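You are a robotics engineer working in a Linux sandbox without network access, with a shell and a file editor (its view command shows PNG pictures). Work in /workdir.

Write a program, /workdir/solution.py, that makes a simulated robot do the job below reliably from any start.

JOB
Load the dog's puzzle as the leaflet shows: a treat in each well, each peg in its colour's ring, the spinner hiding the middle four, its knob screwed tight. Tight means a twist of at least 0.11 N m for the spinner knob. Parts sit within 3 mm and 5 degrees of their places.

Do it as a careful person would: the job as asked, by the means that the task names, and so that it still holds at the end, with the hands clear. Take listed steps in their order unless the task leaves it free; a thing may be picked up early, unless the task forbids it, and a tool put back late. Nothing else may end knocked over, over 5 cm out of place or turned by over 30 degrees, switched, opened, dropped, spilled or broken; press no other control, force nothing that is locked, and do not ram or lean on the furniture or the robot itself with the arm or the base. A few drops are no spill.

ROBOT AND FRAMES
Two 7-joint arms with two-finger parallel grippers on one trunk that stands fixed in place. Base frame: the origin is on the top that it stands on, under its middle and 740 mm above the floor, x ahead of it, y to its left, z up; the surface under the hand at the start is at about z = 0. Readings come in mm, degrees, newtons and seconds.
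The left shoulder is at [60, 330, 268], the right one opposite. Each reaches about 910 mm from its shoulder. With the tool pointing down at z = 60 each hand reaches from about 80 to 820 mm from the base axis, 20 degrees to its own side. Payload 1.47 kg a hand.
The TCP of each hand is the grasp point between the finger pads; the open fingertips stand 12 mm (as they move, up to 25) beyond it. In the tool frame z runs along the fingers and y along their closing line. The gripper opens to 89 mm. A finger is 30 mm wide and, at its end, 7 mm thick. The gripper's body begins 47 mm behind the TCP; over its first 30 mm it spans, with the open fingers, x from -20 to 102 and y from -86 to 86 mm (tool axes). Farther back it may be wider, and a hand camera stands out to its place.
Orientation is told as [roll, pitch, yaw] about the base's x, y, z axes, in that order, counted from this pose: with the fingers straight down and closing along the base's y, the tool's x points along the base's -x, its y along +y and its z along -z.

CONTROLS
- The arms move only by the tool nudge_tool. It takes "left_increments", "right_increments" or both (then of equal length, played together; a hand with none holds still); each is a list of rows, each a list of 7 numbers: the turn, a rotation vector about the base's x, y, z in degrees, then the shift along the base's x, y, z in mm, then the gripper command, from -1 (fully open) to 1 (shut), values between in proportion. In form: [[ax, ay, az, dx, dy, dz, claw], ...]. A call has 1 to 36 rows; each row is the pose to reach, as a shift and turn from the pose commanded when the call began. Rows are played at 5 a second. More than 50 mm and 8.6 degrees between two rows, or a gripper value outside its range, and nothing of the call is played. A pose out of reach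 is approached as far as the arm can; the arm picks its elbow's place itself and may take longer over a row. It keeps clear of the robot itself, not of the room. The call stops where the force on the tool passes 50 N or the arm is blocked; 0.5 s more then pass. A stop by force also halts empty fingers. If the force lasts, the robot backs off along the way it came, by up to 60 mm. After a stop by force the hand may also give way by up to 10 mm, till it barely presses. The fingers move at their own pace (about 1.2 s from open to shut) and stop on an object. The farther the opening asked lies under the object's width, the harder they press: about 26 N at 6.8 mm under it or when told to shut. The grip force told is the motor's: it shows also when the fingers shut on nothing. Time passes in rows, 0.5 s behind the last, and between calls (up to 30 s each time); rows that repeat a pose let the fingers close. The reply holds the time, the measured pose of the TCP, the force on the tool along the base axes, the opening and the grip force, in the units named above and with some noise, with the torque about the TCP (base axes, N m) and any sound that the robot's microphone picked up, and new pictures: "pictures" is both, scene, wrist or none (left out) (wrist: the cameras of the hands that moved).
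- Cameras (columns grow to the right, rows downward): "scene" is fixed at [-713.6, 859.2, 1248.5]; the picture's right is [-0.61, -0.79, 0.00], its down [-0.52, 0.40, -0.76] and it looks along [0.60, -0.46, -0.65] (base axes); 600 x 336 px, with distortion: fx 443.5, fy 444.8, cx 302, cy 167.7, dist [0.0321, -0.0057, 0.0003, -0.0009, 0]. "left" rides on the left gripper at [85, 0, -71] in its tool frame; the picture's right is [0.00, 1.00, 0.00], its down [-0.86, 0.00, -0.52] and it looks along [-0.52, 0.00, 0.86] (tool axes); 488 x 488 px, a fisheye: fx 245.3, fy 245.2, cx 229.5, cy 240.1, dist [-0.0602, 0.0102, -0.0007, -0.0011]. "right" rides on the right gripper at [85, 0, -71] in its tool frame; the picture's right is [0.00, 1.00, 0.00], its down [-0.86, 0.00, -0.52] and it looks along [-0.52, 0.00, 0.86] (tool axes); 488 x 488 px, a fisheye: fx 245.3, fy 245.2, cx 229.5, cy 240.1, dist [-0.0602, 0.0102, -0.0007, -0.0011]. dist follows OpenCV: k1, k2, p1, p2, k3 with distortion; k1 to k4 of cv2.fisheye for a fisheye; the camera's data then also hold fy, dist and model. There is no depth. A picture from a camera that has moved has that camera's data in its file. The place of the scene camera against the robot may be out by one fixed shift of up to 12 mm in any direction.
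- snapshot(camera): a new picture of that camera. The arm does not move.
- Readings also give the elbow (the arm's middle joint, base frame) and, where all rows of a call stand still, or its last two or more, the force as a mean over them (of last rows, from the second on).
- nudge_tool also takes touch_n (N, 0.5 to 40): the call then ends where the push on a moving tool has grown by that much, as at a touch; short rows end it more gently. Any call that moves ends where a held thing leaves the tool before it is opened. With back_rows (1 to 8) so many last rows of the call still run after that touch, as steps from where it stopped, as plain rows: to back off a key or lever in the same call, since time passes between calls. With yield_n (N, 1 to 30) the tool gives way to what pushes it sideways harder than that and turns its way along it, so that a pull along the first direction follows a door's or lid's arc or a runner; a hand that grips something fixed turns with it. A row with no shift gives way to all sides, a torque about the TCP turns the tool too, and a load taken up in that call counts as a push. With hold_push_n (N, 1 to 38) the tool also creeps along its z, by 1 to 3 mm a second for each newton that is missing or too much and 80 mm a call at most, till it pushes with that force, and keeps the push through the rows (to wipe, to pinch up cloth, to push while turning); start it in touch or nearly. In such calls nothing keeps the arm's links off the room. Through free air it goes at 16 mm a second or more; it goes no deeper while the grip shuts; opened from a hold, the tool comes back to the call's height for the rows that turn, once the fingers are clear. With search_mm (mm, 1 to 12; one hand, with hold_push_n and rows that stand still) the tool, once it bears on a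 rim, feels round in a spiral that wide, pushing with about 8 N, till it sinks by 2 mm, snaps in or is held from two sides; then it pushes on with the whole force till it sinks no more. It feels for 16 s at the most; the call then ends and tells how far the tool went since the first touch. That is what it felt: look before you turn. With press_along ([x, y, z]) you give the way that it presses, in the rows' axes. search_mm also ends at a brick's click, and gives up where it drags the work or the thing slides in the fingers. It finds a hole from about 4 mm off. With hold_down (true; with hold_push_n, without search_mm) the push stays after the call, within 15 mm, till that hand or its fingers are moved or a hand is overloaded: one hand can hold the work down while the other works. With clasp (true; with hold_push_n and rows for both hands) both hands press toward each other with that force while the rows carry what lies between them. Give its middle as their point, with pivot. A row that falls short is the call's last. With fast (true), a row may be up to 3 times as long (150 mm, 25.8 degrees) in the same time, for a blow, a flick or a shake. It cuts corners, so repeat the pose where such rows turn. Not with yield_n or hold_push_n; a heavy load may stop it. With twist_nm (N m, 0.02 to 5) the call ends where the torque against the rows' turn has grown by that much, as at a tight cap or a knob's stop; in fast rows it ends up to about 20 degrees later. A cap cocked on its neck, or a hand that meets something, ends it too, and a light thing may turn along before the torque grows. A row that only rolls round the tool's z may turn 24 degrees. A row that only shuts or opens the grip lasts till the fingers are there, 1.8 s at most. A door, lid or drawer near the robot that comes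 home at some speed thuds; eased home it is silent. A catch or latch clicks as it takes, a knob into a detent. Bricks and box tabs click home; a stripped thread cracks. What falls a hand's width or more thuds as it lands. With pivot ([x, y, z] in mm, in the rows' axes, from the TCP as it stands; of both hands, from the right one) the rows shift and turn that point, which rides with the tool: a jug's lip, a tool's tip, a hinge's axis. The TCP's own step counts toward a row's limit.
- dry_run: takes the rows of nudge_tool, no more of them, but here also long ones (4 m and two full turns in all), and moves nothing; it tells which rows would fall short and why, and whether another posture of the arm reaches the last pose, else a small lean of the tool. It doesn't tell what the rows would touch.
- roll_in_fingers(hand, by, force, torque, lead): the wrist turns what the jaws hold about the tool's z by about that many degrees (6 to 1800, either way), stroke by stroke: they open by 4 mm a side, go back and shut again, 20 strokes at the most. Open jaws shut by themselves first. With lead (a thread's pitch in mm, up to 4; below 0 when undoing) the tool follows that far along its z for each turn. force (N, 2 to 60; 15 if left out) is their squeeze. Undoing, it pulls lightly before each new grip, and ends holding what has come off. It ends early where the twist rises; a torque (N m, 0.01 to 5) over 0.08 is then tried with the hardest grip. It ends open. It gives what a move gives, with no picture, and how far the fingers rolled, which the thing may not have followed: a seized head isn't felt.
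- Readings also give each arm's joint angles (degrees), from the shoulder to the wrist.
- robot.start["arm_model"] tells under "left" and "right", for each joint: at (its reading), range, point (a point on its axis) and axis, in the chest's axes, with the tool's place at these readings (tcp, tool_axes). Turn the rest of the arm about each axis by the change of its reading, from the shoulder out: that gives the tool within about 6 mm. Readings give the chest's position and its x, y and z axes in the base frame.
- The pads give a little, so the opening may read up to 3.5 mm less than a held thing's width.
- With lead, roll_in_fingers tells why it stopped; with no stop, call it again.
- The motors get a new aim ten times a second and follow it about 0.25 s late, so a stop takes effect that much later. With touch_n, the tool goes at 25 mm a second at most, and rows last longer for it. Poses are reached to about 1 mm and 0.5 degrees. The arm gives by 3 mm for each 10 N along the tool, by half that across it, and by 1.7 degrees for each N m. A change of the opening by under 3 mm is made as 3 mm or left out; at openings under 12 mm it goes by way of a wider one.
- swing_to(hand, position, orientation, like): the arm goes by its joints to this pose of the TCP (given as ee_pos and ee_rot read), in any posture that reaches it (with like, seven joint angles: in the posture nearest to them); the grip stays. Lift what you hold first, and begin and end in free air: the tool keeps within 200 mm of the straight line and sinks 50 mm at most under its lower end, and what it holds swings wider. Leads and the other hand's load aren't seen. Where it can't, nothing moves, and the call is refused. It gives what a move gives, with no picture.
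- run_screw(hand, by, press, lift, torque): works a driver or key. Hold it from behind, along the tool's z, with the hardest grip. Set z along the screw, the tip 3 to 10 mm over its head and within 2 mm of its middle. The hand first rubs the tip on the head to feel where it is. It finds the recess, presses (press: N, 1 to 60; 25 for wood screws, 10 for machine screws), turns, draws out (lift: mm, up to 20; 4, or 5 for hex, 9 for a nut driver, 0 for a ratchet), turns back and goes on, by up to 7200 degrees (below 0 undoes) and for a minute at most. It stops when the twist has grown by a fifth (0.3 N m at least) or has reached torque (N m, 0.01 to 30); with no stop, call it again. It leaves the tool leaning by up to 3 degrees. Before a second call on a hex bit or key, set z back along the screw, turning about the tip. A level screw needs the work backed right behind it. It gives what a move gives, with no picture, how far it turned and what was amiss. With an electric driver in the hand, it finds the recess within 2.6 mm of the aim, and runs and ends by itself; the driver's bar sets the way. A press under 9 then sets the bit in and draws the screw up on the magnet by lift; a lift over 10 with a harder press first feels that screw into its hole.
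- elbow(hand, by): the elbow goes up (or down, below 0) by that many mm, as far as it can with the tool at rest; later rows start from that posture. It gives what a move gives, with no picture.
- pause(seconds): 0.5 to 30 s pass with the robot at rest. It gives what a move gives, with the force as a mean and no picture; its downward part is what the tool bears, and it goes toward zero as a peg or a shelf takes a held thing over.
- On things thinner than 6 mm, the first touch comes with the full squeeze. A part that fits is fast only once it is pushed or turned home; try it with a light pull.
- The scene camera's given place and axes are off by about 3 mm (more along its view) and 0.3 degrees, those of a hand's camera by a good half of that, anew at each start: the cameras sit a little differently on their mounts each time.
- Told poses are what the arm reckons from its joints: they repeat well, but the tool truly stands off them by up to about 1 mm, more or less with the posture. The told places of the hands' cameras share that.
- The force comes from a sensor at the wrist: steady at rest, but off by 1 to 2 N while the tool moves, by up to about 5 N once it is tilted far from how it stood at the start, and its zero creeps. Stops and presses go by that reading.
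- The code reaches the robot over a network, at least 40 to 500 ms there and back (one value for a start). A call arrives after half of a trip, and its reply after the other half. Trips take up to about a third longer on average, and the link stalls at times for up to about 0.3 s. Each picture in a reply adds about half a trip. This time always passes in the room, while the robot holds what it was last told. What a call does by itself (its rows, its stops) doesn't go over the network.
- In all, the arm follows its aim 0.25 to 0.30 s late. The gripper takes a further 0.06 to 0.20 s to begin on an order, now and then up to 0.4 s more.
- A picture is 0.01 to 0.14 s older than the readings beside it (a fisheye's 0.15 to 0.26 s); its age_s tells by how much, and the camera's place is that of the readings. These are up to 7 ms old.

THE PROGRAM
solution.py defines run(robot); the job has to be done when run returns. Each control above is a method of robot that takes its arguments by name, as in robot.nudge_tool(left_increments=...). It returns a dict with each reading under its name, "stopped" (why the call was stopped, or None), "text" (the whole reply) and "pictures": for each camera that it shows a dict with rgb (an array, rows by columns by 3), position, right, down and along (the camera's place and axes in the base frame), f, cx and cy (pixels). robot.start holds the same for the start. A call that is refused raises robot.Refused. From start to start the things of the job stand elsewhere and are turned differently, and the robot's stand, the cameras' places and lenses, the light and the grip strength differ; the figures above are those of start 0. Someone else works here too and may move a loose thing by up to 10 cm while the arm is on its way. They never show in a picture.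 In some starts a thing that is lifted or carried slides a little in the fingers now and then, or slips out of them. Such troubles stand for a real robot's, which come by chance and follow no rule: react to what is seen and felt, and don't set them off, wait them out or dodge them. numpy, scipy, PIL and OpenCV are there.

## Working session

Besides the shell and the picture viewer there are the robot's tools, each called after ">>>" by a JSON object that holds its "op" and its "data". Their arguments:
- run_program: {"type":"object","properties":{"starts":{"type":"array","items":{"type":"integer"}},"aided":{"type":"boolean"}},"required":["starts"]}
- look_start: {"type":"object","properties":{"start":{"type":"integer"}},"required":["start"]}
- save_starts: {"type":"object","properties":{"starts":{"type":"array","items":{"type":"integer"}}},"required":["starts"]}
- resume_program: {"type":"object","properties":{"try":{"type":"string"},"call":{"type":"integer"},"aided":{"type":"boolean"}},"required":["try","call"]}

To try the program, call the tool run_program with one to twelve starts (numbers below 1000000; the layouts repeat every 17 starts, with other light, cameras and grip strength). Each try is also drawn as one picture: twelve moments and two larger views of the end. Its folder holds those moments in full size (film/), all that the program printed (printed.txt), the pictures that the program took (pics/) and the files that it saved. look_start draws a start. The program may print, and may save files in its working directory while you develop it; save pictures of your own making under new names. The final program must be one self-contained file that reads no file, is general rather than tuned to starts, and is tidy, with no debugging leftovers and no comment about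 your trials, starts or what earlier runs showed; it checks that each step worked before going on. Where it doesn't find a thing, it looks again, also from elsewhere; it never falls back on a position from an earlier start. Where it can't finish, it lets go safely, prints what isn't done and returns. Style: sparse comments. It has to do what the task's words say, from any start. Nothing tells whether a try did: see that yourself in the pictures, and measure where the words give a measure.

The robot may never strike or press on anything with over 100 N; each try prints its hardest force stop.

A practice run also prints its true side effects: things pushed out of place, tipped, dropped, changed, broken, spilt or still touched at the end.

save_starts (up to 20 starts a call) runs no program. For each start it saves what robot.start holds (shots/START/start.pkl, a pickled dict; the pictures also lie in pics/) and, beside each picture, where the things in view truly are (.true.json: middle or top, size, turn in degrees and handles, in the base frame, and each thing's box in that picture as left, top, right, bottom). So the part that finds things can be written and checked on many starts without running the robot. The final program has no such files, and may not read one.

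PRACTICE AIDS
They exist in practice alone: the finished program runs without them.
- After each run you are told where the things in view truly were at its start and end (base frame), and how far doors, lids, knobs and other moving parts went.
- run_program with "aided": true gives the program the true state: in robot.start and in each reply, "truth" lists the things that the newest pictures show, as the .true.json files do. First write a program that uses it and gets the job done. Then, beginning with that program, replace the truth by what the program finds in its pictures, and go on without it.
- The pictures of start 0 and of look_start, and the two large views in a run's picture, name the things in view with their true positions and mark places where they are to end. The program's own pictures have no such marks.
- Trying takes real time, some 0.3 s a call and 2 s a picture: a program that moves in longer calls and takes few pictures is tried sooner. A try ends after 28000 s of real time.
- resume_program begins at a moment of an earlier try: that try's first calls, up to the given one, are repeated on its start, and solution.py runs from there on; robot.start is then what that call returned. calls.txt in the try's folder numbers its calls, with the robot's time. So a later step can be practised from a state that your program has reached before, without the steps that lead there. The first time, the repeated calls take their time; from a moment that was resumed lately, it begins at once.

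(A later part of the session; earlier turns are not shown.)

```bash
cd /workdir; cat src/c_task.py
```

```text
# For each kind of part: its width, the height of the band that is gripped, and how far the fingertips reach past that.
GRIPS = {'treat': (26.0, 8.0, 1.0), 'spinner': (31.0, 19.0, 9.0), 'knob': (32.5, 9.0, 5.0),
         **{colour: (30.5, 41.5, 14.5) for colour in COLOURS}}
# A peg that stands on its head is taken by its foot; one that lies may be pinched by the top of the foot's rim.
FOOT_GRIP, RIM_GRIP = (45.6, 9.0, 6.0), (18.0, 12.5, -11.0)
# The (radius, height) of the cylinders that a standing part takes up.
TIERS = {'treat': [(13, 16)], 'knob': [(16, 19)], 'spinner': [(72, 8), (16, 28)],
         **{colour: [(23, 18), (15, 51)] for colour in COLOURS}}
LOOKOUTS = [(330, 330), (330, 110), (300, 520), (240, 60), (430, 400)]
SEARCH_GRID = list(itertools.product((320, 470, 160), (0, 160, -160, 320, -320, 500, -500)))
MIDDLE = np.zeros(2)
TILT_RANGE = (-55.0, 30.0)
LEAF_ORBIT, LEAF_WIDTH, LEAF_TOP = 46.5, 52.0, 7.4
THREAD_PITCH, SCREWING_Z = 1.25, 96.5
TIGHT_NM = 0.2
CENTRED_MM = 2.0
TRIES = 8


def by_faces(held):
    """Tells whether a part that lies so in the tool's frame has its axis along the fingers' closing line."""
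    return abs(held[1, 2]) > 0.7


def grip_for(kind, pose, yaw=None):
    """A part that lies along the closing line at this yaw is taken by its faces."""
    lean, height = lean_of(pose), SHAPES[kind].height
    if yaw is not None and by_faces(upright((0, 0), 0, -yaw) @ pose):
        return RIM_GRIP if kind in COLOURS else (height, height / 2, 8.0)
    width, band, depth = FOOT_GRIP if kind in COLOURS and lean > 135 else GRIPS[kind]
    return width, band, 8.0 if 45 <= lean < 174 else depth


def grip_width(kind, held):
    if by_faces(held):
        return RIM_GRIP[0] if kind in COLOURS else SHAPES[kind].height
    return FOOT_GRIP[0] if kind in COLOURS and np.linalg.norm(held[:3, 3]) < 28 else GRIPS[kind][0]


def righting_tilt(held):
    """The tilt of the hand at which that part is upright."""
    return 0.0 if by_faces(held) else np.degrees(np.arctan2(-held[0, 2], -held[2, 2]))


class Puzzle:
    def __init__(self, robot):
        self.robot = robot
        self.arms = [Arm(robot, 'left'), Arm(robot, 'right')]
        self.board = None
        self.rings = np.zeros((4, 4))
        self.seen = {kind: [] for kind in GRIPS}
        self.fitted = {}
        # For each well in which a treat lies flat: how far that is off its middle.
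        self.filled = {}
        self.failures = []
        # The kind of part being worked on, and its pose if it has been found fallen.
        self.kind, self.stray = 'treat', None
        # The arm in use, the kind of part that it holds, and that part's pose in the tool's frame.
        self.arm, self.load, self.held = self.arms[0], None, None
        # Whether that part was taken up leaning, and whether it is being laid down on its side for a better grip.
        self.askew = self.relaid = False

    # Seeing

    def carried(self, view):
        return [(SHAPES[self.load], view.tool @ self.held)] if self.load else []

    def on_the_board(self, board):
        return [(POST, board)] + [(SHAPES[kind], board @ pose) for kind, pose in self.fitted.items()]

    def see_board(self, view, focus=None):
        """Measures the board anew in this view; tells whether it was seen."""
        middle_open = 'spinner' not in self.fitted

        def refine(guess):
            others = self.carried(view) + self.on_the_board(guess)
            return fit(board_shape(middle_open), guess, [view], (8, 8, 0.5, 0.1, 0.1, 4), others=others, focus=focus)
        pose, match = (None, 0) if self.board is None else refine(self.board)
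        if match < 0.7:
            guess = spot_board(view, middle_open, self.carried(view))
            if guess is not None:
                if self.board is not None and abs(wrap(yaw_of(guess) - yaw_of(self.board))) > 90:
                    guess = guess @ upright((0, 0), 0, 180)
                pose, match = best_of([(pose, match), refine(guess)])
        if match < 0.55:
            return False
        anchor = np.r_[MIDDLE if focus is None else focus, BOARD_TOP]
        yaw = yaw_of(pose)
        self.board = upright((apply(pose, anchor) - turn('z', yaw) @ anchor)[:2], 0, yaw)
        return True

    def ring_of(self, colour):
        wells = max(itertools.permutations(range(4)), key=lambda wells: self.rings[range(4), wells].sum())
        return CORNER_WELLS[wells[COLOURS.index(colour)]]

    def note(self, view):
        """Remembers the loose parts in this view, and gives them."""
        found = {kind: spot_knob(view) if kind == 'knob' else spot_part(view, kind)
                 for kind in GRIPS if kind not in ('treat', self.load, *self.fitted)}
        found['treat'] = spot_treats(view, self.board)
        for kind, poses in found.items():
            for pose in poses:
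                self.forget(kind, pose)
                self.seen[kind].append(pose)
        return found

    def forget(self, kind, pose):
        self.seen[kind] = [p for p in self.seen[kind] if apart(p[:2, 3], pose[:2, 3]) > 22]

    def look(self, arm):
        view = arm.view()
        if self.see_board(view):
            self.rings += ring_shares(view, self.board)
        self.note(view)
        return view

    def survey(self, enough, arms=None, z=260.0):
        """Looks over the table from one place after another until enough() holds."""
        for (x, y), arm in itertools.product(LOOKOUTS, arms or self.arms):
            if enough():
                return
            self.use(arm)
            if arm.travel(arm.lookout(x, y, z)):
                self.look(arm)

    def look_round(self, xy):
        """Gives views of a place from three sides. Near an arm's foot, only that arm has room to look."""
        arm = min(self.arms, key=lambda a: (apart(xy, a.base) > FREE_RADIUS,
                                            abs(apart(xy, a.base) - 430) + 90 * (a is not self.arm)))
        if not arm.calibrated:
            self.calibrate(arm)
        self.use(arm)
        arm.raise_elbow()
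        xy = np.array([min(xy[0], 490), xy[1]])
        xy = arm.base + np.clip(apart(xy, arm.base), FREE_RADIUS + 10, 600) * heading(arm.bearing(xy))
        arm.asked_opening = FULL_OPENING
        rolls = np.array([45, 165, 285]) + 15 * (len(self.failures) % 3)
        return [self.look(arm) for roll in (rolls if arm.roll_of(arm.stance()) < 180 else rolls[::-1])
                if arm.travel(np.r_[xy, TRAVEL_Z, arm.yaw_for(xy, roll), 0])]

    def examine(self, xy):
        """Searches round a place for a fallen part of the kind being worked on."""
        kind, self.stray = self.kind, None
        views = self.look_round(xy)
        if len(views) < 2:
            return
        self.seen[kind] = [pose for pose in self.seen[kind] if apart(pose[:2, 3], views[0].tool[:2, 3]) > 150 or
                           fit(SHAPES[kind], pose, views, (4, 4, 0, 0, 0, 0), (5, 3, 2))[1] > 0.65]
        if kind != 'treat' and any(apart(pose[:2, 3], xy) < 150 for pose in self.seen[kind]):
            return
        # A peg's outline does not show against the ring of its own colour.
        ring = [(RING, self.board @ upright(self.ring_of(kind), 0))] if kind in COLOURS else []
        self.stray = find_stray(kind, views, self.board, self.on_the_board(self.board) + ring, self.columns())
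        if kind == 'treat' and self.stray is None:
            for well in set(map(tuple, WELLS)) - set(self.filled):
                if apart(self.site(well), xy) < 140:
                    self.settle(well, views)

    def calibrate(self, arm):
        """Finds how the hand's camera sits, by looking at the board from several sides."""
        self.use(arm)
        views = []
        for roll, z in ((40, 190), (100, TRAVEL_Z), (170, TRAVEL_Z), (240, TRAVEL_Z)):
            middle = self.board[:2, 3]
            yaw = arm.yaw_for(middle, roll)
            if arm.travel(np.r_[middle + 25 * heading(yaw), z, yaw, 0]):
                before, view = self.board, arm.view()
                if self.see_board(view):
                    views = views + [view] if apart(before[:2, 3], self.board[:2, 3]) < 9 else [view]
                    self.note(view)
        if len(views) >= 3:
            mount, match = calibrate(views, self.board, 'spinner' not in self.fitted)
            if match > 0.6:
                arm.mount, arm.calibrated = mount, True

    # Choosing stances

    def use(self, arm):
        """Makes this the working arm, with the other one out of the way."""
        self.arm = arm
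        for other in self.arms:
            if other is not arm:
                other.park()

    def site(self, spot, z=0.0):
        return apply(self.board, np.r_[spot, z])

    def columns(self, ignore=None):
        """(x, y, radius, top) of all that stands on the table, but for the board and the part at ignore."""
        parts = [(kind, pose) for kind, poses in self.seen.items() for pose in poses] + \
                [(kind, self.board @ pose) for kind, pose in self.fitted.items()]
        return [(*arm.base, 76, 330) for arm in self.arms] + [(0, 0, 62, 999), (*self.board[:2, 3], 6, POST_TOP)] + \
               [(*pose[:2, 3], radius, pose[2, 3] + top) for kind, pose in parts for radius, top in TIERS[kind]
                if ignore is None or apart(pose[:2, 3], ignore) > 15]

    def room(self, xy):
        """How far this place on the table is from the board, the leaflet and all else."""
        return min(520 - xy[0], np.max(abs(apply(np.linalg.inv(self.board), [*xy, 0])[:2]) - BOARD_HALF),
                   *(apart(xy, column) - column[2] for column in self.columns()))

    def crowding(self, stance, opening, ignore=None, over_board=False):
        """A penalty that grows as the hand comes near anything."""
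        spheres = gripper_spheres(opening)
        centres, radii = apply(tool_pose(stance), spheres[:, :3]), spheres[:, 3]
        gaps = [np.min(np.hypot(np.maximum(np.hypot(*(centres[:, :2] - (x, y)).T) - radius, 0),
                                np.maximum(centres[:, 2] - top, 0)) - radii) for x, y, radius, top in self.columns(ignore)]
        if not over_board:
            outside = abs(apply(np.linalg.inv(self.board), centres)) - np.r_[BOARD_HALF, BOARD_TOP]
            gaps.append(np.min(np.linalg.norm(np.maximum(outside, 0), axis=1) - radii))
        # The leaflet leans back behind the parts.
        foot = max(530.0, stance[0] + 45)
        gaps.append(np.min((foot + 0.5 * centres[:, 2] - centres[:, 0]) * 0.89 - radii))
        return float(np.sum(np.maximum(15 - np.array(gaps), 0) ** 2) / 10)

    @staticmethod
    def strain(arm, stance):
        """A penalty for stances at the limits of the arm or far from where it is."""
        reach, bend = np.transpose([arm.wrist(stance), arm.wrist(at_height(stance, TRAVEL_Z))])
        roll = arm.roll_of(stance)
        return max(0, max(reach) - 615) + max(0, 150 - min(reach)) + 3 * max(0, 27 - min(bend)) + \
            np.interp(abs(roll - 180), (145, 170, 190), (0, 7.5, 100)) + 0.01 * abs(roll - arm.roll_of(arm.stance()))

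    def grasp_stance(self, kind, pose, yaw, tilt):
        """The stance for taking a part, at the nearest yaw that suits it."""
        lean = lean_of(pose)
        if 6 < lean < 174:
            period = 90 if kind != 'spinner' and 60 < lean < 120 else 180
            yaw += wrap(np.degrees(np.arctan2(pose[1, 2], pose[0, 2])) - yaw, period)
        elif kind in SYMMETRY:
            # Each pad meets two lobes of the knob, or a flat of the spinner's hub.
            yaw += wrap(yaw_of(pose) + 22.5 - yaw, 45)
        width, band, depth = grip_for(kind, pose, yaw)
        point = apply(pose, [0, 0, band])
        ground = max(SHAPES[kind].levels(pose)[0] + LEAF_TOP * (kind == 'spinner'), BOARD_TOP * on_board(self.board, point))
        if not on_board(self.board, point):
            # Close to the board's side, the fingers are set off from it.
            local = apply(np.linalg.inv(self.board), point)[:2]
            away = self.board[:2, :2] @ (local - np.clip(local, -BOARD_HALF, BOARD_HALF))
            point[:2] += heading(yaw) * (heading(yaw) @ away) * max(0, 20 / np.linalg.norm(away) - 1)
        along = tool_pose([0, 0, 0, yaw, tilt])[:3, 2]
        tips = point + depth * along
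        tips[2] = max(tips[2], ground + 2 + 14 * abs(np.sin(np.radians(tilt))))
        return np.r_[tips - along * fingertip(width), yaw, tilt]

    def grasps(self, kind, pose, target):
        """(penalty, arm, stance) for the ways to take a part."""
        xy, options = apply(pose, [0, 0, grip_for(kind, pose)[1]])[:2], []
        for arm in self.arms:
            # Near its own foot an arm has to lean the hand, with the camera outward.
            radius = min(apart(xy, arm.base), apart(target, arm.base) + 30)
            lean = 0.0 if radius > 222 else min(4 + (222 - radius) * 0.19, 27.0)
            detour = 25 * (apart(target, arm.base) > 690) + 10 * (not arm.calibrated) + 0.3 * lean + \
                0.1 * max(0, -arm.side * xy[1] - 120) + 10 * (kind == 'knob' and lean > 0)
            rolls, tilts = range(20, 341, 10) if lean == 0 else range(165, 196, 15), [lean]
            if lean_of(pose) > 6:
                rolls, tilts = range(45, 360, 90), range(-50, 31, 10)
            for roll, tilt in itertools.product(rolls, tilts):
                stance = self.grasp_stance(kind, pose, arm.yaw_for(xy, roll), tilt)
                held = np.linalg.inv(tool_pose(stance)) @ pose
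                penalty = detour + self.strain(arm, stance) + \
                    self.crowding(stance, grip_width(kind, held) + 16, pose[:2, 3], on_board(self.board, xy))
                if lean_of(pose) > 6:
                    righting, wrist = righting_tilt(held), apply(tool_pose(stance), [0, 0, -HAND])
                    penalty += 2 * max(0, 210 - min(apart(wrist, a.base) for a in self.arms))
                    penalty += 0.6 * abs(righting - np.clip(righting, *TILT_RANGE)) + \
                        (1 if kind == 'spinner' else 0.1) * abs(righting)
                    penalty += by_faces(held) * (40 + 0.2 * abs(tilt) + 100 * self.relaid)
                options.append((penalty, arm, stance))
        return sorted(options, key=lambda option: option[0])

    def placing_stance(self, point, yaw):
        """The stance at which the held part has its foot at this point, and is as upright as the wrist allows."""
        tilt = np.clip(righting_tilt(self.held), *TILT_RANGE)
        return np.r_[point - tool_pose([0, 0, 0, yaw, tilt])[:3, :3] @ self.held[:3, 3], yaw, tilt]

    def fitting_stance(self, spot, z, yaw):
        """The same for a place on the board; for the spinner, at the nearest yaw that lays its leaves over the wells."""
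        if self.load == 'spinner':
            yaw += wrap(yaw_of(self.board) - yaw_of(tool_pose(self.placing_stance(np.zeros(3), yaw)) @ self.held), 90)
        return self.placing_stance(self.site(spot, z), yaw)

    def approach(self, options):
        """Travels to above the best of these stances that its arm can reach, and gives it."""
< truncated lines 286-527 >
...lg.norm(miss[3:]) < 3:
                return
            if np.linalg.norm(miss[:2]) > 15:
                break
        raise Trouble('it does not come over its place')

    def lower(self, spot, z, force):
        """Lowers the part straight into its place, until its foot is at this height or it touches."""
        arm = self.arm
        goal = self.fitting_stance(spot, z, arm.stance()[3])
        arm.play([at_height(goal, arm.stance()[2])] + line(at_height(goal, arm.stance()[2]), goal, 1.5), touch_n=force)
        self.check_grip()

    def insert(self, spot, mouth, seat):
        """Lowers the part to its seat, and feels for the way in if it bears on the rim."""
        arm, peg = self.arm, self.load in COLOURS
        # The push of a spiral search would swing a peg in the fingers, so that is tried at a few places instead.
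        for shift, search in ((0, False), (0, True), (0, False), (1.5, False), (-1.5, True)):
            self.lower(spot + peg * shift * heading(arm.stance()[3] - yaw_of(self.board)), seat - 3, 4)
            if search and not peg and self.foot() > seat + 2:
                arm.play([arm.stance()] * 3, hold_push_n=8, search_mm=3, press_along=[0, 0, -1])
                self.check_grip()
            if self.foot() < seat + 2:
                return
            if search and peg and self.foot() > mouth - 1.5:
                # On the rim its height is known, so the picture tells how far it has shifted in the fingers.
                self.held[:3, 3] += arm.tool()[2, :3] * (mouth - self.foot())
                self.see_held(standing=True)
            arm.move(at_height(arm.stance(), arm.stance()[2] + mouth + 4 - self.foot()), 10)
            self.align(spot, mouth + 4)
        raise Trouble('it does not go in')

    def put_treat(self, well):
        if well not in self.filled:
            self.bring('treat', well, BOARD_TOP + 6, BOARD_TOP - 6)
            tips = apply(self.arm.aim, [(x, 0, fingertip(24)) for x in (-14, 14)])[:, 2].min()
            self.lower(well, self.foot() - (tips - BOARD_TOP - 0.5), 2)
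            # Fingers that only just open guide the treat as it sinks.
            self.arm.grip(GRIPS['treat'][0] + 1)
            self.let_go()
            self.see_treat(well)
        for _ in range(4):
            if np.linalg.norm(self.filled[well]) > CENTRED_MM:
                offset = self.filled.pop(well)
                self.drag(self.reach_in(np.r_[self.site(well)[:2] + offset, PIT_FLOOR + SHAPES['treat'].height]), -offset)
                self.see_treat(well)

    def see_treat(self, well):
        pose = flat_treat(self.overlook(well), self.site(well))
        if pose is None:
            raise Trouble('the treat is not seen flat in its well')
        self.filled[well] = (pose[:3, 3] - self.site(well))[:2]

    def settle(self, well, views):
        """Finds out whether this well holds a treat, and tips it over until it lies flat."""
        for _ in range(10):
            centre = self.site(well)[:2]
            pose = find_in_well(views, centre, self.on_the_board(self.board))
            if pose is None:
                return
            if lean_of(pose) == 0:
                self.filled[well] = pose[:2, 3] - centre
                return
            self.tip_over(pose, centre)
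            views = self.look_round(centre)
        raise Trouble('a treat does not lie flat')

    def reach_in(self, point, way=None):
        """Brings a corner of the shut fingers, leaning along way if given, over a point in a well. Gives the stance for it."""
        options = []
        for arm, roll in itertools.product(self.arms, range(40, 321, 20) if way is None else (90, 270)):
            stance = np.r_[0, 0, 0, arm.yaw_for(point, roll), -45]
            if way is not None:
                stance[3] += wrap(np.degrees(np.arctan2(way[1], way[0])) - stance[3], 180)
            stance[:3] = point - apply(tool_pose(stance), [-15, 0, fingertip(0)])
            penalty = self.strain(arm, stance) + 3 * self.crowding(stance, 0, None, True)
            options.append((penalty + 30 * (arm is not self.arm), arm, stance))
            arm.asked_opening = 0
        stance = self.approach(options)
        self.arm.move(at_height(stance, stance[2] + 25), 20)
        return stance

    def tip_over(self, pose, centre):
        """Pushes high up on the face of a treat that leans or stands on edge in a well."""
        normal, inward = pose[:3, 2], np.r_[centre - apply(pose, [0, 0, 8])[:2], 0]
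        normal = normal * np.sign(normal[2] if abs(normal[2]) > 0.25 else -normal @ inward)
        way = -normal[:2] / np.linalg.norm(normal[:2])
        spot = apply(pose, [0, 0, 8]) + 8 * normal + 9 * np.r_[way * normal[2], np.linalg.norm(normal[:2])]
        start, end = (np.r_[centre + way * np.clip(way @ (p[:2] - centre), -11.5, 11.5), max(p[2], LEDGE + 1.5)]
                      for p in (spot + 9 * normal, spot - 24 * normal))
        stance = self.reach_in(start, way)
        arm, goal = self.arm, stance + np.r_[end - start, 0, 0]
        if not arm.move(stance, 3, touch_n=2):
            # The corner has landed on the treat, and drags it over by its top.
            stance[2] = arm.stance()[2] - 1.2
            goal[2] = min(goal[2], stance[2]) if abs(normal[2]) > 0.25 else stance[2] - 1
        arm.play([stance] + line(stance, goal, 1.0), touch_n=12)
        arm.rise()

    def measure(self, view, kind):
        """A fitted part's pose on the board, as this view shows it, or None."""
        others = [(SHAPES[other], self.board @ pose) for other, pose in self.fitted.items()
                  if other != kind and (kind == 'spinner' or other != 'spinner')]
        spread = (0.3, 0.3, 4, 0.3, 0.3, 15 * (kind in SYMMETRY))
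        guesses = [self.board @ self.fitted[kind] @ upright(MIDDLE, 0, yaw) for yaw in range(0, SYMMETRY.get(kind, 1), 15)]
        pose, match = best_of(fit(SHAPES[kind], guess, [view], spread, others=others) for guess in guesses)
        return np.linalg.inv(self.board) @ pose if match > 0.25 else None

    def put_on(self, kind, spot, mouth, seat):
        self.bring(kind, spot, mouth + 6, seat)
        self.insert(spot, mouth, seat)
        self.fitted[kind] = upright(spot, seat)
        self.seen[kind] = []
        self.let_go()
        pose = self.measure(self.look(self.arm), kind)
        top = self.site(spot, seat + SHAPES[kind].height)
        if pose is None or abs(pose[2, 3] - seat) > 4 or kind in COLOURS and not self.press_home(top):
            del self.fitted[kind]
            raise Trouble('it is not seated')

    def press_home(self, top):
        """Presses lightly on the head of a peg with the shut fingers; tells whether they meet it at this point."""
        arm = self.arm
        arm.grip(0)
        stance = arm.stance()
        stance[:3] += top + [0, 0, 11 * abs(np.tan(np.radians(stance[4])))] - apply(tool_pose(stance), [0, 0, fingertip(0)])
        arm.move(at_height(stance, stance[2] + 14), 20)
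        arm.move(at_height(stance, stance[2] - 4), 1, touch_n=3)
        miss = arm.stance()[2] - stance[2]
        arm.rise()
        return abs(miss) < 2.5

    def put_peg(self, colour):
        self.put_on(colour, self.ring_of(colour), BOARD_TOP, LEDGE)

    def overlook(self, spot):
        """Gives a view from above this place on the board."""
        point = self.site(spot, TRAVEL_Z)
        if apart(self.arm.stance(), point) > 60 or self.arm.stance()[4] < -20:
            stances = [(arm, np.r_[point, arm.yaw_for(point, roll), 0]) for arm in self.arms for roll in range(20, 341, 20)]
            self.approach([(self.strain(arm, stance) + 20 * (arm is not self.arm), arm, stance) for arm, stance in stances])
        return self.look(self.arm)

    def square_spinner(self):
        """Checks that the leaves lie over the wells; if not, takes one leaf by its sides and leads it there."""
        for _ in range(4):
            pose = self.measure(self.overlook(MIDDLE), 'spinner')
            if pose is None:
                raise Trouble('the spinner is not in sight')
            error = wrap(yaw_of(pose), 90)
            if abs(error) < 2:
                return
            options = []
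            for arm, leaf in itertools.product(self.arms, range(45, 360, 90)):
                point = self.site(LEAF_ORBIT * heading(leaf + error), BOARD_TOP + 2 + fingertip(LEAF_WIDTH))
                for facing in (0, 180):
                    middle = arm.yaw_for(point, 180)
                    stance = np.r_[point, middle + wrap(yaw_of(self.board) + leaf + error + facing - middle), 0]
                    penalty = self.strain(arm, stance) + self.crowding(stance, LEAF_WIDTH + 12, self.site(MIDDLE), True)
                    options.append((penalty + 20 * (arm is not self.arm), arm, stance))
                arm.asked_opening = LEAF_WIDTH + 12
            stance = self.approach(options)
            arm, middle = self.arm, self.site(MIDDLE)
            arm.move(at_height(stance, 95))
            if not arm.move(stance, 5, touch_n=4):
                raise Trouble('the fingers met something')
            arm.grip(LEAF_WIDTH - 2)
            arm.play([np.r_[middle + turn('z', -angle) @ (stance[:3] - middle), stance[3] - angle, 0]
                      for angle in np.r_[np.linspace(0, error, 2 + int(abs(error) / 4)), error]], touch_n=10)
            arm.grip(LEAF_WIDTH + 12)
            arm.rise()
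        raise Trouble('the spinner does not stay over the wells')

    def put_knob(self):
        if 'knob' in self.fitted:
            self.overlook(MIDDLE)
            self.arm.grip(GRIPS['knob'][0] + 14)
        else:
            self.bring('knob', MIDDLE, POST_TOP + 5, POST_SHOULDER)
            self.insert(MIDDLE, POST_TOP, POST_TOP - 3)
            self.load, self.seen['knob'], self.fitted['knob'] = None, [], upright(MIDDLE, POST_SHOULDER)
            stance = self.arm.stance()
            sweep = min(300.0, 160 + self.arm.side * (self.arm.roll_of(stance) - 180))
            self.arm.play(line(stance, stance - [0, 0, 0, sweep, 0], swing=12), hold_push_n=4, twist_nm=0.1)
        if not any(self.turn_knob(1800, TIGHT_NM) and self.knob_is_tight() for _ in range(5)):
            raise Trouble('the knob does not get tight')
        self.let_go()
        pose = self.measure(self.look(self.arm), 'knob')
        if pose is not None and pose[2, 3] > POST_SHOULDER + 4.5:
            self.turn_knob(-400, 2 * TIGHT_NM)
            raise Trouble('the knob jams on its thread')

    def turn_knob(self, angle, torque):
        """Rolls the knob on its post; tells whether it came to a stop."""
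        arm = self.arm
        if arm.read('opening') > GRIPS['knob'][0] + 5:
            arm.move(np.r_[self.site(MIDDLE, SCREWING_Z), arm.stance()[3], 0], 5, touch_n=6)
            arm.grip(0)
        if abs(arm.read('opening') - GRIPS['knob'][0]) > 6:
            del self.fitted['knob']
            raise Trouble('the knob is not on its post')
        lead = THREAD_PITCH if angle > 0 else -THREAD_PITCH
        arm.take(self.robot.roll_in_fingers(hand=arm.name, by=angle, force=15, torque=torque, lead=lead))
        arm.asked_opening = float(arm.read('opening'))
        return bool(arm.reply['stopped'])

    def knob_is_tight(self):
        """Turns the knob on, degree by degree, to read how hard it resists."""
        arm = self.arm
        arm.grip(0)
        for _ in range(30):
            arm.play([arm.stance() - [0, 0, 0, 1, 0]] * 2)
            if arm.read('ft_torque')[2] >= TIGHT_NM:
                return True
        return False

    # The job

    def recover(self, keep_load):
        """Gets the hand clear after a failed step, and looks for the part if it is no longer held."""
        arm = self.arm
        self.failures.append((arm, arm.stance()))
        if self.load:
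            arm.rise()
            self.check_grip()
            if not keep_load:
                self.set_down(self.site(MIDDLE))
            return
        self.let_go()
        if self.board is not None and self.kind not in self.fitted:
            self.examine(arm.stance()[:2] if self.stray is None else self.stray[:2, 3])

    def attempt(self, step, *arguments):
        for count in range(TRIES):
            try:
                if count:
                    self.recover(keep_load=count % 2)
                step(*arguments)
                return True
            except (Trouble, self.robot.Refused, ValueError, cv2.error) as trouble:
                print(f'Retrying: {trouble}')
        return False

    def find_board(self):
        for arm in self.arms:
            self.look(arm)
        self.survey(lambda: self.board is not None and len(self.seen['treat']) >= 6 and all(self.seen.values()))
        for z in (190.0, 330.0):
            self.survey(lambda: self.board is not None, z=z)
        if self.board is None:
            raise Trouble('the board is not found')

    def withdraw(self):
        """Stands down what is still held, and takes both hands clear."""
        if self.load:
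            try:
                self.set_down(self.site(MIDDLE))
            except Trouble:
                self.arm.move(at_height(self.arm.stance(), 20), 5, touch_n=3)
        if self.load or self.arm.stance()[2] < TRAVEL_Z - 5:
            self.let_go()
        for arm in self.arms:
            arm.park()

    def far_first(self, wells):
        """The wells in an order in which no treat is carried over a full one."""
        source = np.mean([pose[:2, 3] for pose in self.seen['treat']] or [self.arms[0].base], 0)
        return sorted(map(tuple, wells), key=lambda well: -apart(self.site(well), source))

    def work(self):
        """Does the steps in their order; gives the names of those that are left undone."""
        if not self.attempt(self.find_board):
            return ['anything, as the board was not found']
        steps = [('a treat in a middle well', self.put_treat, well) for well in self.far_first(MIDDLE_WELLS)] + \
                [('the spinner', self.put_on, 'spinner', MIDDLE, POST_TOP, BOARD_TOP), ('the knob', self.put_knob),
                 ('the turn of the spinner', self.square_spinner)] + \
                [('a treat in a corner well', self.put_treat, well) for well in self.far_first(CORNER_WELLS)] + \
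                [(f'the {colour} peg', self.put_peg, colour) for colour in COLOURS] + \
                [('the turn of the spinner', self.square_spinner)]
        while steps and self.attempt(*steps[0][1:]):
            steps.pop(0)
        return [step[0] for step in steps] + \
               ['centring a treat' for offset in self.filled.values() if np.linalg.norm(offset) > 3]


def run(robot):
    puzzle = Puzzle(robot)
    undone = puzzle.work()
    try:
        puzzle.withdraw()
    except robot.Refused:
        undone.append('taking the hands clear')
    print('Not done: ' + ', '.join(undone) if undone else 'The puzzle is loaded.')
```

```bash
cd /workdir; cut -c1-150 runs/059_start217/calls.txt | sed -n '1,5p;330,420p'
```

```text
1 3.8 s nudge_tool
2 5.4 s nudge_tool
3 5.5 s snapshot
4 7.6 s nudge_tool
5 9.2 s nudge_tool
330 607.1 s dry_run
331 607.1 s dry_run
332 607.2 s dry_run
333 607.3 s dry_run
334 608.1 s nudge_tool
335 608.1 s dry_run
336 608.2 s dry_run
337 608.3 s dry_run
338 608.3 s dry_run
339 608.4 s dry_run
340 608.5 s dry_run
341 608.5 s dry_run
342 608.6 s dry_run
343 608.6 s dry_run
344 609.4 s nudge_tool
345 609.5 s dry_run
346 609.5 s dry_run
347 609.6 s dry_run
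348 609.7 s dry_run
349 609.7 s dry_run
350 609.8 s dry_run
351 609.8 s dry_run
352 609.9 s dry_run
353 610.0 s dry_run
354 610.7 s nudge_tool
355 610.9 s dry_run
356 611.0 s dry_run
357 611.1 s dry_run
358 611.1 s dry_run
359 611.2 s dry_run
360 611.3 s dry_run
361 611.3 s dry_run
362 611.4 s dry_run
363 611.5 s dry_run
364 612.2 s nudge_tool
365 612.3 s dry_run
366 612.4 s dry_run
367 612.4 s dry_run
368 612.5 s dry_run
369 612.5 s dry_run
370 612.6 s dry_run
371 612.7 s dry_run
372 612.7 s dry_run
373 612.8 s dry_run
374 613.5 s nudge_tool
375 613.6 s dry_run
376 613.7 s dry_run
377 613.8 s dry_run
378 613.8 s dry_run
379 613.9 s dry_run
380 614.0 s dry_run
381 614.0 s dry_run
382 614.1 s dry_run
383 614.2 s dry_run
384 615.0 s nudge_tool
385 615.0 s dry_run
386 615.1 s dry_run
387 615.1 s dry_run
388 615.2 s dry_run
389 615.3 s dry_run
390 615.3 s dry_run
391 615.4 s dry_run
392 615.5 s dry_run
393 615.5 s dry_run
394 616.3 s nudge_tool
395 616.4 s dry_run
396 616.5 s dry_run
397 616.6 s dry_run
398 616.6 s dry_run
399 616.7 s dry_run
400 616.8 s dry_run
401 616.8 s dry_run
402 616.9 s dry_run
403 617.0 s dry_run
404 617.8 s nudge_tool
405 617.8 s dry_run
406 617.9 s dry_run
407 617.9 s dry_run
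408 618.0 s dry_run
409 618.1 s dry_run
410 618.1 s dry_run
411 618.2 s dry_run
412 618.2 s dry_run
413 618.3 s dry_run
414 619.1 s nudge_tool
415 619.2 s dry_run
416 619.2 s dry_run
417 619.3 s dry_run
418 619.4 s dry_run
419 619.4 s dry_run
420 619.5 s dry_run
```

View /workdir/runs/059_start217/film.png

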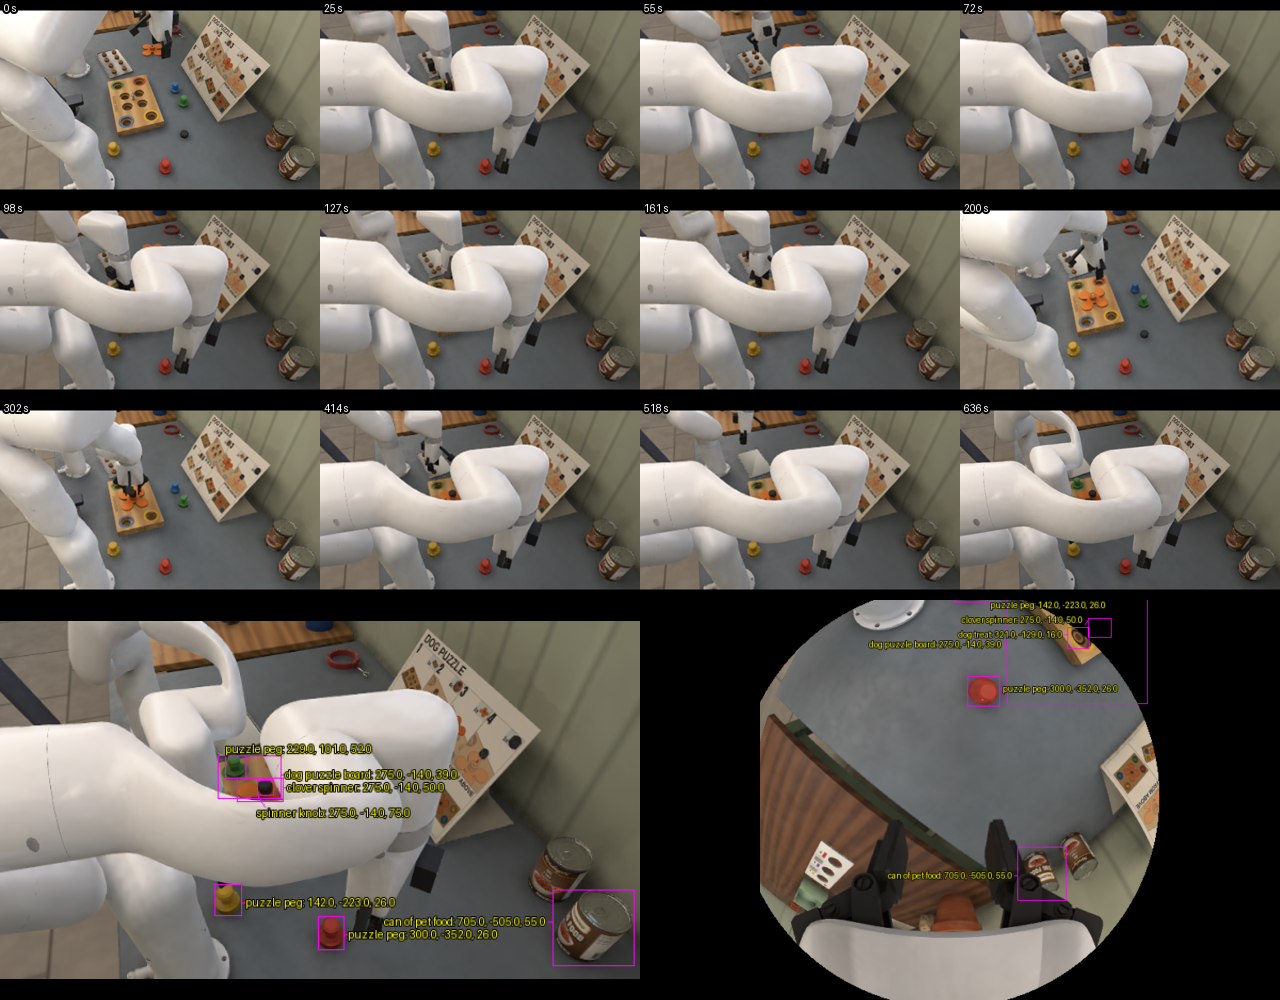

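```bash
cd /workdir; sed -n '283,530p' src/c_task.py
```

```text
    def approach(self, options):
        """Travels to above the best of these stances that its arm can reach, and gives it."""
        def alike(arm, stance, others, angle):
            return sum(a is arm and apart(s, stance) < 40 and np.abs(s[3:] - stance[3:]).max() < angle for a, s in others)
        options = sorted(options, key=lambda option: option[0] + 15 * alike(*option[1:], self.failures, 30))
        for from_parking in (False, True):
            if from_parking or self.arm.overturned() and not self.load:
                self.arm.park()
            tried = []
            for _, arm, stance in options:
                if sum(a is arm for a, _ in tried) >= 9 or alike(arm, stance, tried, 19):
                    continue
                tried.append((arm, stance))
                self.use(arm)
                arm.raise_elbow()
                path = arm.route(stance)
                arrived = arm.can_reach(path + line(path[-1], stance)) and arm.travel(stance)
                self.check_grip()
                if arrived:
                    return stance
        raise Trouble('out of reach')

    # Taking a part

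    def find(self, kind):
        """The pose of a loose part of this kind; a fallen one comes first."""
        self.kind = kind
        self.survey(lambda: self.stray is not None or self.seen[kind])
        for xy in SEARCH_GRID:
            if self.stray is None and not self.seen[kind]:
                self.examine(xy)
        if self.stray is not None:
            return self.stray
        if not self.seen[kind]:
            raise Trouble('not found')
        if kind == 'treat':
            return max(self.seen[kind], key=lambda p: min(apart(p[:2, 3], arm.base) for arm in self.arms) + 99 * p[2, 3])
        return self.seen[kind][-1]

    def hover_over(self, kind, pose, target):
        """Brings an open hand over the part, following it if it was moved. Gives its pose, the stance for it and the view."""
        for _ in range(4):
            options = self.grasps(kind, pose, target)
            if not options[0][1].calibrated:
                self.calibrate(options[0][1])
            for arm in self.arms:
                arm.asked_opening = grip_for(kind, pose)[0] + 24
            self.forget(kind, pose)
            stance = self.approach(options)
            view = self.arm.view()
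            found = self.note(view)[kind]
            if pose is self.stray:
                return pose, stance, view
            if not found:
                raise Trouble('not where it was')
            expected, pose = pose, min(found, key=lambda p: apart(p[:2, 3], pose[:2, 3]))
            if apart(expected[:2, 3], pose[:2, 3]) < 15:
                return pose, self.grasp_stance(kind, pose, *stance[3:]), view
        raise Trouble('it keeps moving')

    def pick(self, kind, target):
        """Takes a part of this kind and lifts it."""
        pose, stance, far = self.hover_over(kind, self.find(kind), target)
        arm, shape, fallen = self.arm, SHAPES[kind], pose is self.stray
        self.stray, self.relaid = None, False
        width, band, _ = grip_for(kind, pose, stance[3])
        arm.asked_opening = width + 24
        tips = apply(tool_pose(stance), [(x, 0, fingertip(width)) for x in (-14, 14)])[:, 2].min()
        rise = apply(pose, shape.lumps[0 if kind in COLOURS and band < 20 else -1])[:, 2].max() + 12 - tips
        if not (arm.move(at_height(stance, max(stance[2] + rise, 90))) and
                arm.move(at_height(stance, stance[2] + rise), 5, touch_n=6)):
            raise Trouble('the hand met something')
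        near = arm.view()
        self.forget(kind, pose)
        if kind == 'treat' and not fallen:
            pose = fit(shape, pose, [far, near], (5, 5, 5, 0, 0, 0))[0]
            pose[2, 3] = min((0.0, TRAY_FLOOR, BOARD_TOP), key=lambda z: abs(z - pose[2, 3]))
        spread = (1, 1, 0, 0, 0, 2) if fallen else (5, 5, 0, 0, 0, 20 * (kind in SYMMETRY))
        pose, match = fit(shape, pose, [near], spread, (3, 2) if fallen else (8, 5, 3, 2))
        if match < (0.25 if fallen else 0.5):
            raise Trouble('not where it was')
        stance = self.grasp_stance(kind, pose, *stance[3:])
        above = at_height(stance, stance[2] + rise - 4)
        arm.asked_opening = grip_width(kind, np.linalg.inv(tool_pose(stance)) @ pose) + 14
        arm.play(line(arm.stance(), above, 5) + [above] * 4 * fallen + line(above, stance, 5), touch_n=5)
        short = arm.stance()[2] - stance[2]
        if short > (7.5 if lean_of(pose) > 45 else 2.5):
            self.drag_clear(kind, pose)
            raise Trouble('the fingers met something')
        if short > 2.5:
            arm.move(arm.stance() + [0, 0, 1.5, 0, 0])
        arm.grip(0)
        self.load, self.held = kind, np.linalg.inv(arm.tool()) @ pose
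        self.held[1, 3] -= apply(self.held, [0, 0, band])[1]
        self.askew = lean_of(pose) > 6 or kind in COLOURS and on_board(self.board, pose[:2, 3])
        self.see_held(standing=True)
        arm.rise()
        self.check_grip()

    def drag(self, stance, shift):
        """Presses lightly on what the shut fingers meet at this stance, and draws it along."""
        arm = self.arm
        arm.move(at_height(stance, stance[2] - 3), 2, touch_n=2)
        start = arm.stance()
        goal = start + np.r_[shift, 0, 0, 0]
        if start[2] < stance[2] + 2.5:
            way = line(start, goal, max(0.7, np.linalg.norm(shift) / 25))
            arm.play([start] * 4 + way + [goal] * 2, hold_push_n=3, press_along=[0, 0, -1])
        else:
            self.failures.append((arm, stance))
        arm.rise()

    def drag_clear(self, kind, pose):
        """Draws a low part that lies close to the board's side to where the fingers can get round it."""
        points = apply(pose, np.vstack(SHAPES[kind].lumps))
        top = points[points[:, 2] > points[:, 2].max() - 1].mean(0)
        if top[2] > 49 or points[:, 2].min() > 5 or not on_board(self.board, top, 55):
            return
        way = max(map(heading, range(0, 360, 10)), key=lambda way: self.room(top[:2] + 40 * way))
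        top[:2] += way * np.clip(11 - self.room(top[:2]), 0, 11)
        self.arm.rise()
        options = []
        for arm, roll, tilt in itertools.product(self.arms, range(20, 341, 10), (0, 20)):
            stance = np.r_[0, 0, 0, arm.yaw_for(top, roll), tilt]
            stance[:3] = top - apply(tool_pose(stance), [15 * (tilt > 0), 0, fingertip(0)])
            options.append((self.strain(arm, stance) + 3 * self.crowding(stance, 0) + 20 * (arm is not self.arm) + tilt, arm, stance))
            arm.asked_opening = 0
        stance = self.approach(options)
        self.arm.move(at_height(stance, stance[2] + 25), 20)
        self.drag(stance, 40 * way)

    def fetch(self, kind, target):
        """Takes a part, and takes it anew until it is held squarely by a hand that reaches the target."""
        for _ in range(5):
            if not self.load:
                self.pick(kind, target)
            if not (self.askew or apart(target, self.arm.base) > 700 or kind == 'knob' and lean_of(self.held) < 177):
                return
            self.set_down(target)
        raise Trouble('no good grip')

    def check_grip(self):
        if self.load and abs(self.arm.read('opening') - grip_width(self.load, self.held) + 1.7) > 5:
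            self.load = None
            raise Trouble('it is not in the fingers')

    def see_held(self, standing=False):
        """Measures anew how the part lies in the fingers, and gives the view."""
        self.check_grip()
        view, shape = self.arm.view(), SHAPES[self.load]
        frame, spin = turn('z', self.arm.stance()[3]), 5 * (self.load in SYMMETRY)
        pose = view.tool @ self.held
        if standing:
            slid, match = fit(shape, pose, [view], (3, 1, 0, 0, 0, spin), (6, 4, 3, 2), frame=frame)
        else:
            # A carried part may slide down; a shift across is believed only where it explains the picture clearly better.
            slid, match = best_of(fit(shape, pose_of([0, 0, -drop]) @ pose, [view], (0, 0.5, 4, 0, 0, spin), (5, 3, 2), frame=frame)
                                  for drop in (0, 4, 8))
            shifted, better = fit(shape, slid, [view], (4, 0.5, 4, 0, 0, spin), frame=frame)
            if better > max(match + 0.15, 0.65):
                slid, match = shifted, better
        if match > 0.4:
            self.held = np.linalg.inv(view.tool) @ slid
        return view

    def foot(self):
        return (self.arm.tool() @ self.held)[2, 3]

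    def let_go(self):
        self.arm.grip(self.arm.read('opening') + 13.5)
        self.load = None
        self.arm.rise()

    def set_down(self, target):
        """Stands the held part on a bare spot, from where an upright hand can take it to the target."""
        arm, kind = self.arm, self.load
        self.relaid = by_faces(self.held)
        radius = TIERS[kind][0][0] + 45 * self.relaid

        def awkwardness(arm, xy):
            return max(0, abs(apart(xy, arm.base) - 450) - 190)

        def penalty(xy):
            return 3 * max(0, radius + 45 - self.room(xy)) + awkwardness(arm, xy) + 0.03 * apart(xy, arm.stance()) + \
                min(awkwardness(a, xy) + awkwardness(a, target) for a in self.arms)

        def cost(stance):
            pose = tool_pose(stance) @ self.held
            pose[2, 3] -= SHAPES[kind].levels(pose)[0]
            return self.strain(arm, stance) + self.crowding(stance, grip_width(kind, self.held) + 12) + \
                (self.grasps(kind, pose, target)[0][0] if self.relaid else 0)
        spots = sorted(map(np.array, itertools.product(range(160, 481, 20), range(-560, 561, 20))), key=penalty)
        for _ in range(8):
            xy = spots[0]
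            spots = [spot for spot in spots if apart(spot, xy) > 70]
            stances = [self.placing_stance(np.r_[xy, 0], arm.yaw_for(xy, roll)) for roll in range(20, 341, 20)]
            stance = self.approach([(cost(stance), arm, stance) for stance in stances])
            view = self.see_held()
            pixels = view.project(lathe([(r, 0) for r in np.linspace(5, radius + 22, 6)], xy))
            visible = view.sample(view.clear * (1 - view.cover(self.carried(view), 4 + 12 * self.relaid)), pixels) > 0.99
            if np.sum(visible & (view.sample(view.mask('bare'), pixels) < 0.5)) > 0.06 * visible.sum():
                continue
            arm.move(self.placing_stance(np.r_[xy, -3], stance[3]), 5, touch_n=3)
            self.check_grip()
            pose = arm.tool() @ self.held
            if SHAPES[kind].levels(pose)[0] < (10 if self.askew else 6):
                self.let_go()
                if self.askew:
                    return self.examine(xy)
                return self.seen[kind].append(upright(xy, 0, yaw_of(pose)))
            arm.rise()
        raise Trouble('no free spot')

    # Putting a part in its place

    def bring(self, kind, spot, hover, seat):
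        """Fetches a part, and centres it with its foot at the height hover over its place on the board."""
        self.fetch(kind, self.site(spot))
        arm = self.arm
        for _ in range(4):
            point, options = self.site(spot), []
            for roll in range(20, 341, 10):
                stance = self.fitting_stance(spot, seat, arm.yaw_for(point, roll))
                blind = 0.03 * apart(apply(tool_pose(stance), CAMERA_IN_TOOL), self.board[:2, 3])
                unwound = 0.1 * abs(roll - 180 - 140 * arm.side) * (kind == 'knob')
                options.append((self.strain(arm, stance) + self.crowding(stance, GRIPS[kind][0] + 12, point, True) + blind + unwound,
                                arm, stance))
            self.approach(options)
            if not self.see_board(self.see_held()):
                self.survey(lambda: self.see_board(arm.view()), [arm])
            elif apart(point, self.site(spot)) < 15:
                return self.align(spot, hover)
        raise Trouble('the board keeps moving')

    def align(self, spot, z):
        """Centres the part over its place with its foot at this height, by what the camera sees of both."""
        arm = self.arm
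        for _ in range(4):
            stance = self.fitting_stance(spot, z, arm.stance()[3])
            arm.play(line(arm.stance(), stance, 20) + [stance])
            if not self.see_board(self.see_held(), spot):
                raise Trouble('the board is not in sight')
            miss = self.fitting_stance(spot, z, arm.stance()[3]) - arm.stance()
            if np.linalg.norm(miss[:3]) < 2.5 and np.linalg.norm(miss[3:]) < 3:
                return
            if np.linalg.norm(miss[:2]) > 15:
                break
```

```bash
cd /workdir; cut -c1-150 runs/059_start217/calls.txt | sed -n '290,334p;485,496p' | paste - - - ; cat src/x_resume2.py; cat src/z_debug.py; cat build.sh; ls runs/059_start217/pics | tail -30
```

```text
290 570.5 s snapshot	291 572.1 s nudge_tool	292 572.2 s dry_run
293 577.9 s nudge_tool	294 578.0 s snapshot	295 579.5 s nudge_tool
296 579.5 s snapshot	297 583.0 s nudge_tool	298 584.2 s nudge_tool
299 585.4 s nudge_tool	300 585.4 s snapshot	301 587.3 s nudge_tool
302 588.3 s nudge_tool	303 592.2 s nudge_tool	304 593.2 s nudge_tool
305 593.3 s dry_run	306 597.9 s nudge_tool	307 597.9 s snapshot
308 599.1 s nudge_tool	309 599.9 s nudge_tool	310 600.0 s snapshot
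311 602.2 s nudge_tool	312 603.8 s nudge_tool	313 603.9 s snapshot
314 605.3 s nudge_tool	315 605.4 s dry_run	316 605.5 s dry_run
317 605.5 s dry_run	318 605.6 s dry_run	319 605.7 s dry_run
320 605.7 s dry_run	321 605.8 s dry_run	322 605.9 s dry_run
323 605.9 s dry_run	324 606.7 s nudge_tool	325 606.8 s dry_run
326 606.8 s dry_run	327 606.9 s dry_run	328 606.9 s dry_run
329 607.0 s dry_run	330 607.1 s dry_run	331 607.1 s dry_run
332 607.2 s dry_run	333 607.3 s dry_run	334 608.1 s nudge_tool
485 628.0 s dry_run	486 628.1 s dry_run	487 628.1 s dry_run
488 628.2 s dry_run	489 628.2 s dry_run	490 628.3 s dry_run
491 628.4 s dry_run	492 628.4 s dry_run	493 632.5 s nudge_tool
494 633.6 s nudge_tool	495 635.0 s nudge_tool	496 635.8 s nudge_tool

# ---- practice harness: goes on with the pegs after a slip
def _work(self):
    self.fitted = {'spinner': upright(MIDDLE, BOARD_TOP), 'knob': upright(MIDDLE, POST_SHOULDER)}
    self.arm = self.arms[1]; at = self.arm.stance()[:2]
    self.let_go(); self.look(self.arm); self.survey(lambda: self.board is not None)
    for arm in self.arms: self.calibrate(arm)
    for _ in range(2): self.look(self.arm)
    for c in DONE: self.fitted[c] = upright(self.ring_of(c), LEDGE); self.seen[c] = []
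    self.kind = TODO[0]; self.seen[self.kind] = []; self.examine(at)
    return [c for c in TODO if not self.attempt(self.put_peg, c)]
Puzzle.work = _work


import pickle as _pk, sys as _sys, traceback as _tb
np.set_printoptions(precision=2, suppress=True, linewidth=200)
class _Rec:
    n = 0
    def __init__(s, robot):
        s.r, s.log, s.Refused, s.start, s.n = robot, [('start', None, robot.start)], robot.Refused, robot.start, 0
    def __getattr__(s, name):
        def call(**k):
            s.n += 1; _Rec.n = s.n
            who = '<'.join(f.name for f in _tb.extract_stack()[-2:-8:-1] if f.name not in ('work', 'run', 'play', '<lambda>', 'attempt', '_run0'))
            try: R = getattr(s.r, name)(**k)
            except s.Refused as e:
                s.log.append((name, k, str(e))); print(f'#{s.n} REFUSED', name, e); raise
            s.log.append((name, k, R))
            h = 'left' if 'left_increments' in k or k.get('hand') == 'left' or k.get('camera') == 'left' else 'right'
            o = {a: b for a, b in k.items() if 'incr' not in a and a != 'hand'}
            if name == 'dry_run':
                if 'short' in R['text']: print(f'#{s.n} dry', R['text'][:200])
            elif name != 'snapshot':
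                ex = [f'{a}: {b}' for a, b in R.items() if not a.startswith(('left_', 'right_', 'chest', 'text', 'pictures', 'truth', 'stopped')) and a != 't' and 'allow' not in a]
                print(f"#{s.n} t{R['t']} {h[0]} {who} {o or ''} p{R[h+'_ee_pos']} r{R[h+'_ee_rot']} F{R[h+'_force']} T{R[h+'_ft_torque'][2]} w{R[h+'_opening']}/{R[h+'_gripper_force']} J3={R[h+'_joint angles'][2]}", (R['stopped'] or '')[:90], *ex)
            return R
        return call
_fit0, _cal0 = fit, calibrate
def fit(shape, pose, views, spread, *a, **k):
    p, m = _fit0(shape, pose, views, spread, *a, **k)
    who = _sys._getframe(1).f_code.co_name
    if who == '<genexpr>': who = _sys._getframe(3).f_code.co_name
    if not who.startswith(('spot_', 'fit_stray', 'find_in_well')):
        nm = [n for n, s in SHAPES.items() if s is shape] or ['board']
        print(f'   fit {who} {nm[0]} {p[:3, 3]} yaw {yaw_of(p):.1f} lean {lean_of(p):.1f} d{k.get("frame", np.eye(3)).T @ (p[:3, 3] - pose[:3, 3])} m{m:.2f}')
    return p, m
_fs0 = fit_stray
def fit_stray(kind, point, views, board, others):
    p, m = _fs0(kind, point, views, board, others)
    print(f'   stray {kind} from {point} none' if p is None else f'   stray {kind} from {point} mid {apply(p, [0, 0, SHAPES[kind].height / 2])} lean {lean_of(p):.0f} low {SHAPES[kind].levels(p)[0]:.1f} m{m:.2f}')
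    return p, m
def calibrate(*a):
    r = _cal0(*a); print('   calibrate', r); return r
_run0 = run
def run(robot):
    rec = _Rec.me = _Rec(robot)
    try: _run0(rec)
    except Exception: _tb.print_exc(file=_log); _ev.append('CRASH ' + _tb.format_exc()[-600:])
    finally:
        for n, k, R in rec.log:
            if isinstance(R, dict):
                for p in R.get('pictures', {}).values(): p['rgb'] = None
        _pk.dump(rec.log, open('log.pkl', 'wb'))
        _print0(*[e.replace('Retrying: ', '')[:110] for e in _ev if 'not in the fingers' not in e or 'PLAN' not in globals()], sep='\n'); _log.close()
_ev = []
_log = open('log.txt', 'w')
_print0 = print
def print(*a, **k):
    if a and isinstance(a[0], str) and a[0].startswith(('Retry', 'Not done', 'The puzzle')): _ev.append(f'#{_Rec.n} ' + ' '.join(map(str, a)))
    k.pop('file', None); _print0(*a, **k, file=_log)
#!/bin/bash
cd /workdir
cat src/a_vision.py src/b_arm.py src/c_task.py > solution.py
[ "$1" = final ] || cat src/z_debug.py >> solution.py
python3 -c "import ast;ast.parse(open('solution.py').read())"
299_left.json
299_left.png
302_left.json
302_left.png
305_left.json
305_left.png
310_left.json
310_left.png
312_left.json
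312_left.png
316_left.json
316_left.png
323_left.json
323_left.png
326_left.json
326_left.png
329_left.json
329_left.png
334_left.json
334_left.png
336_left.json
336_left.png
340_left.json
340_left.png
347_left.json
347_left.png
350_left.json
350_left.png
353_left.json
353_left.png
```

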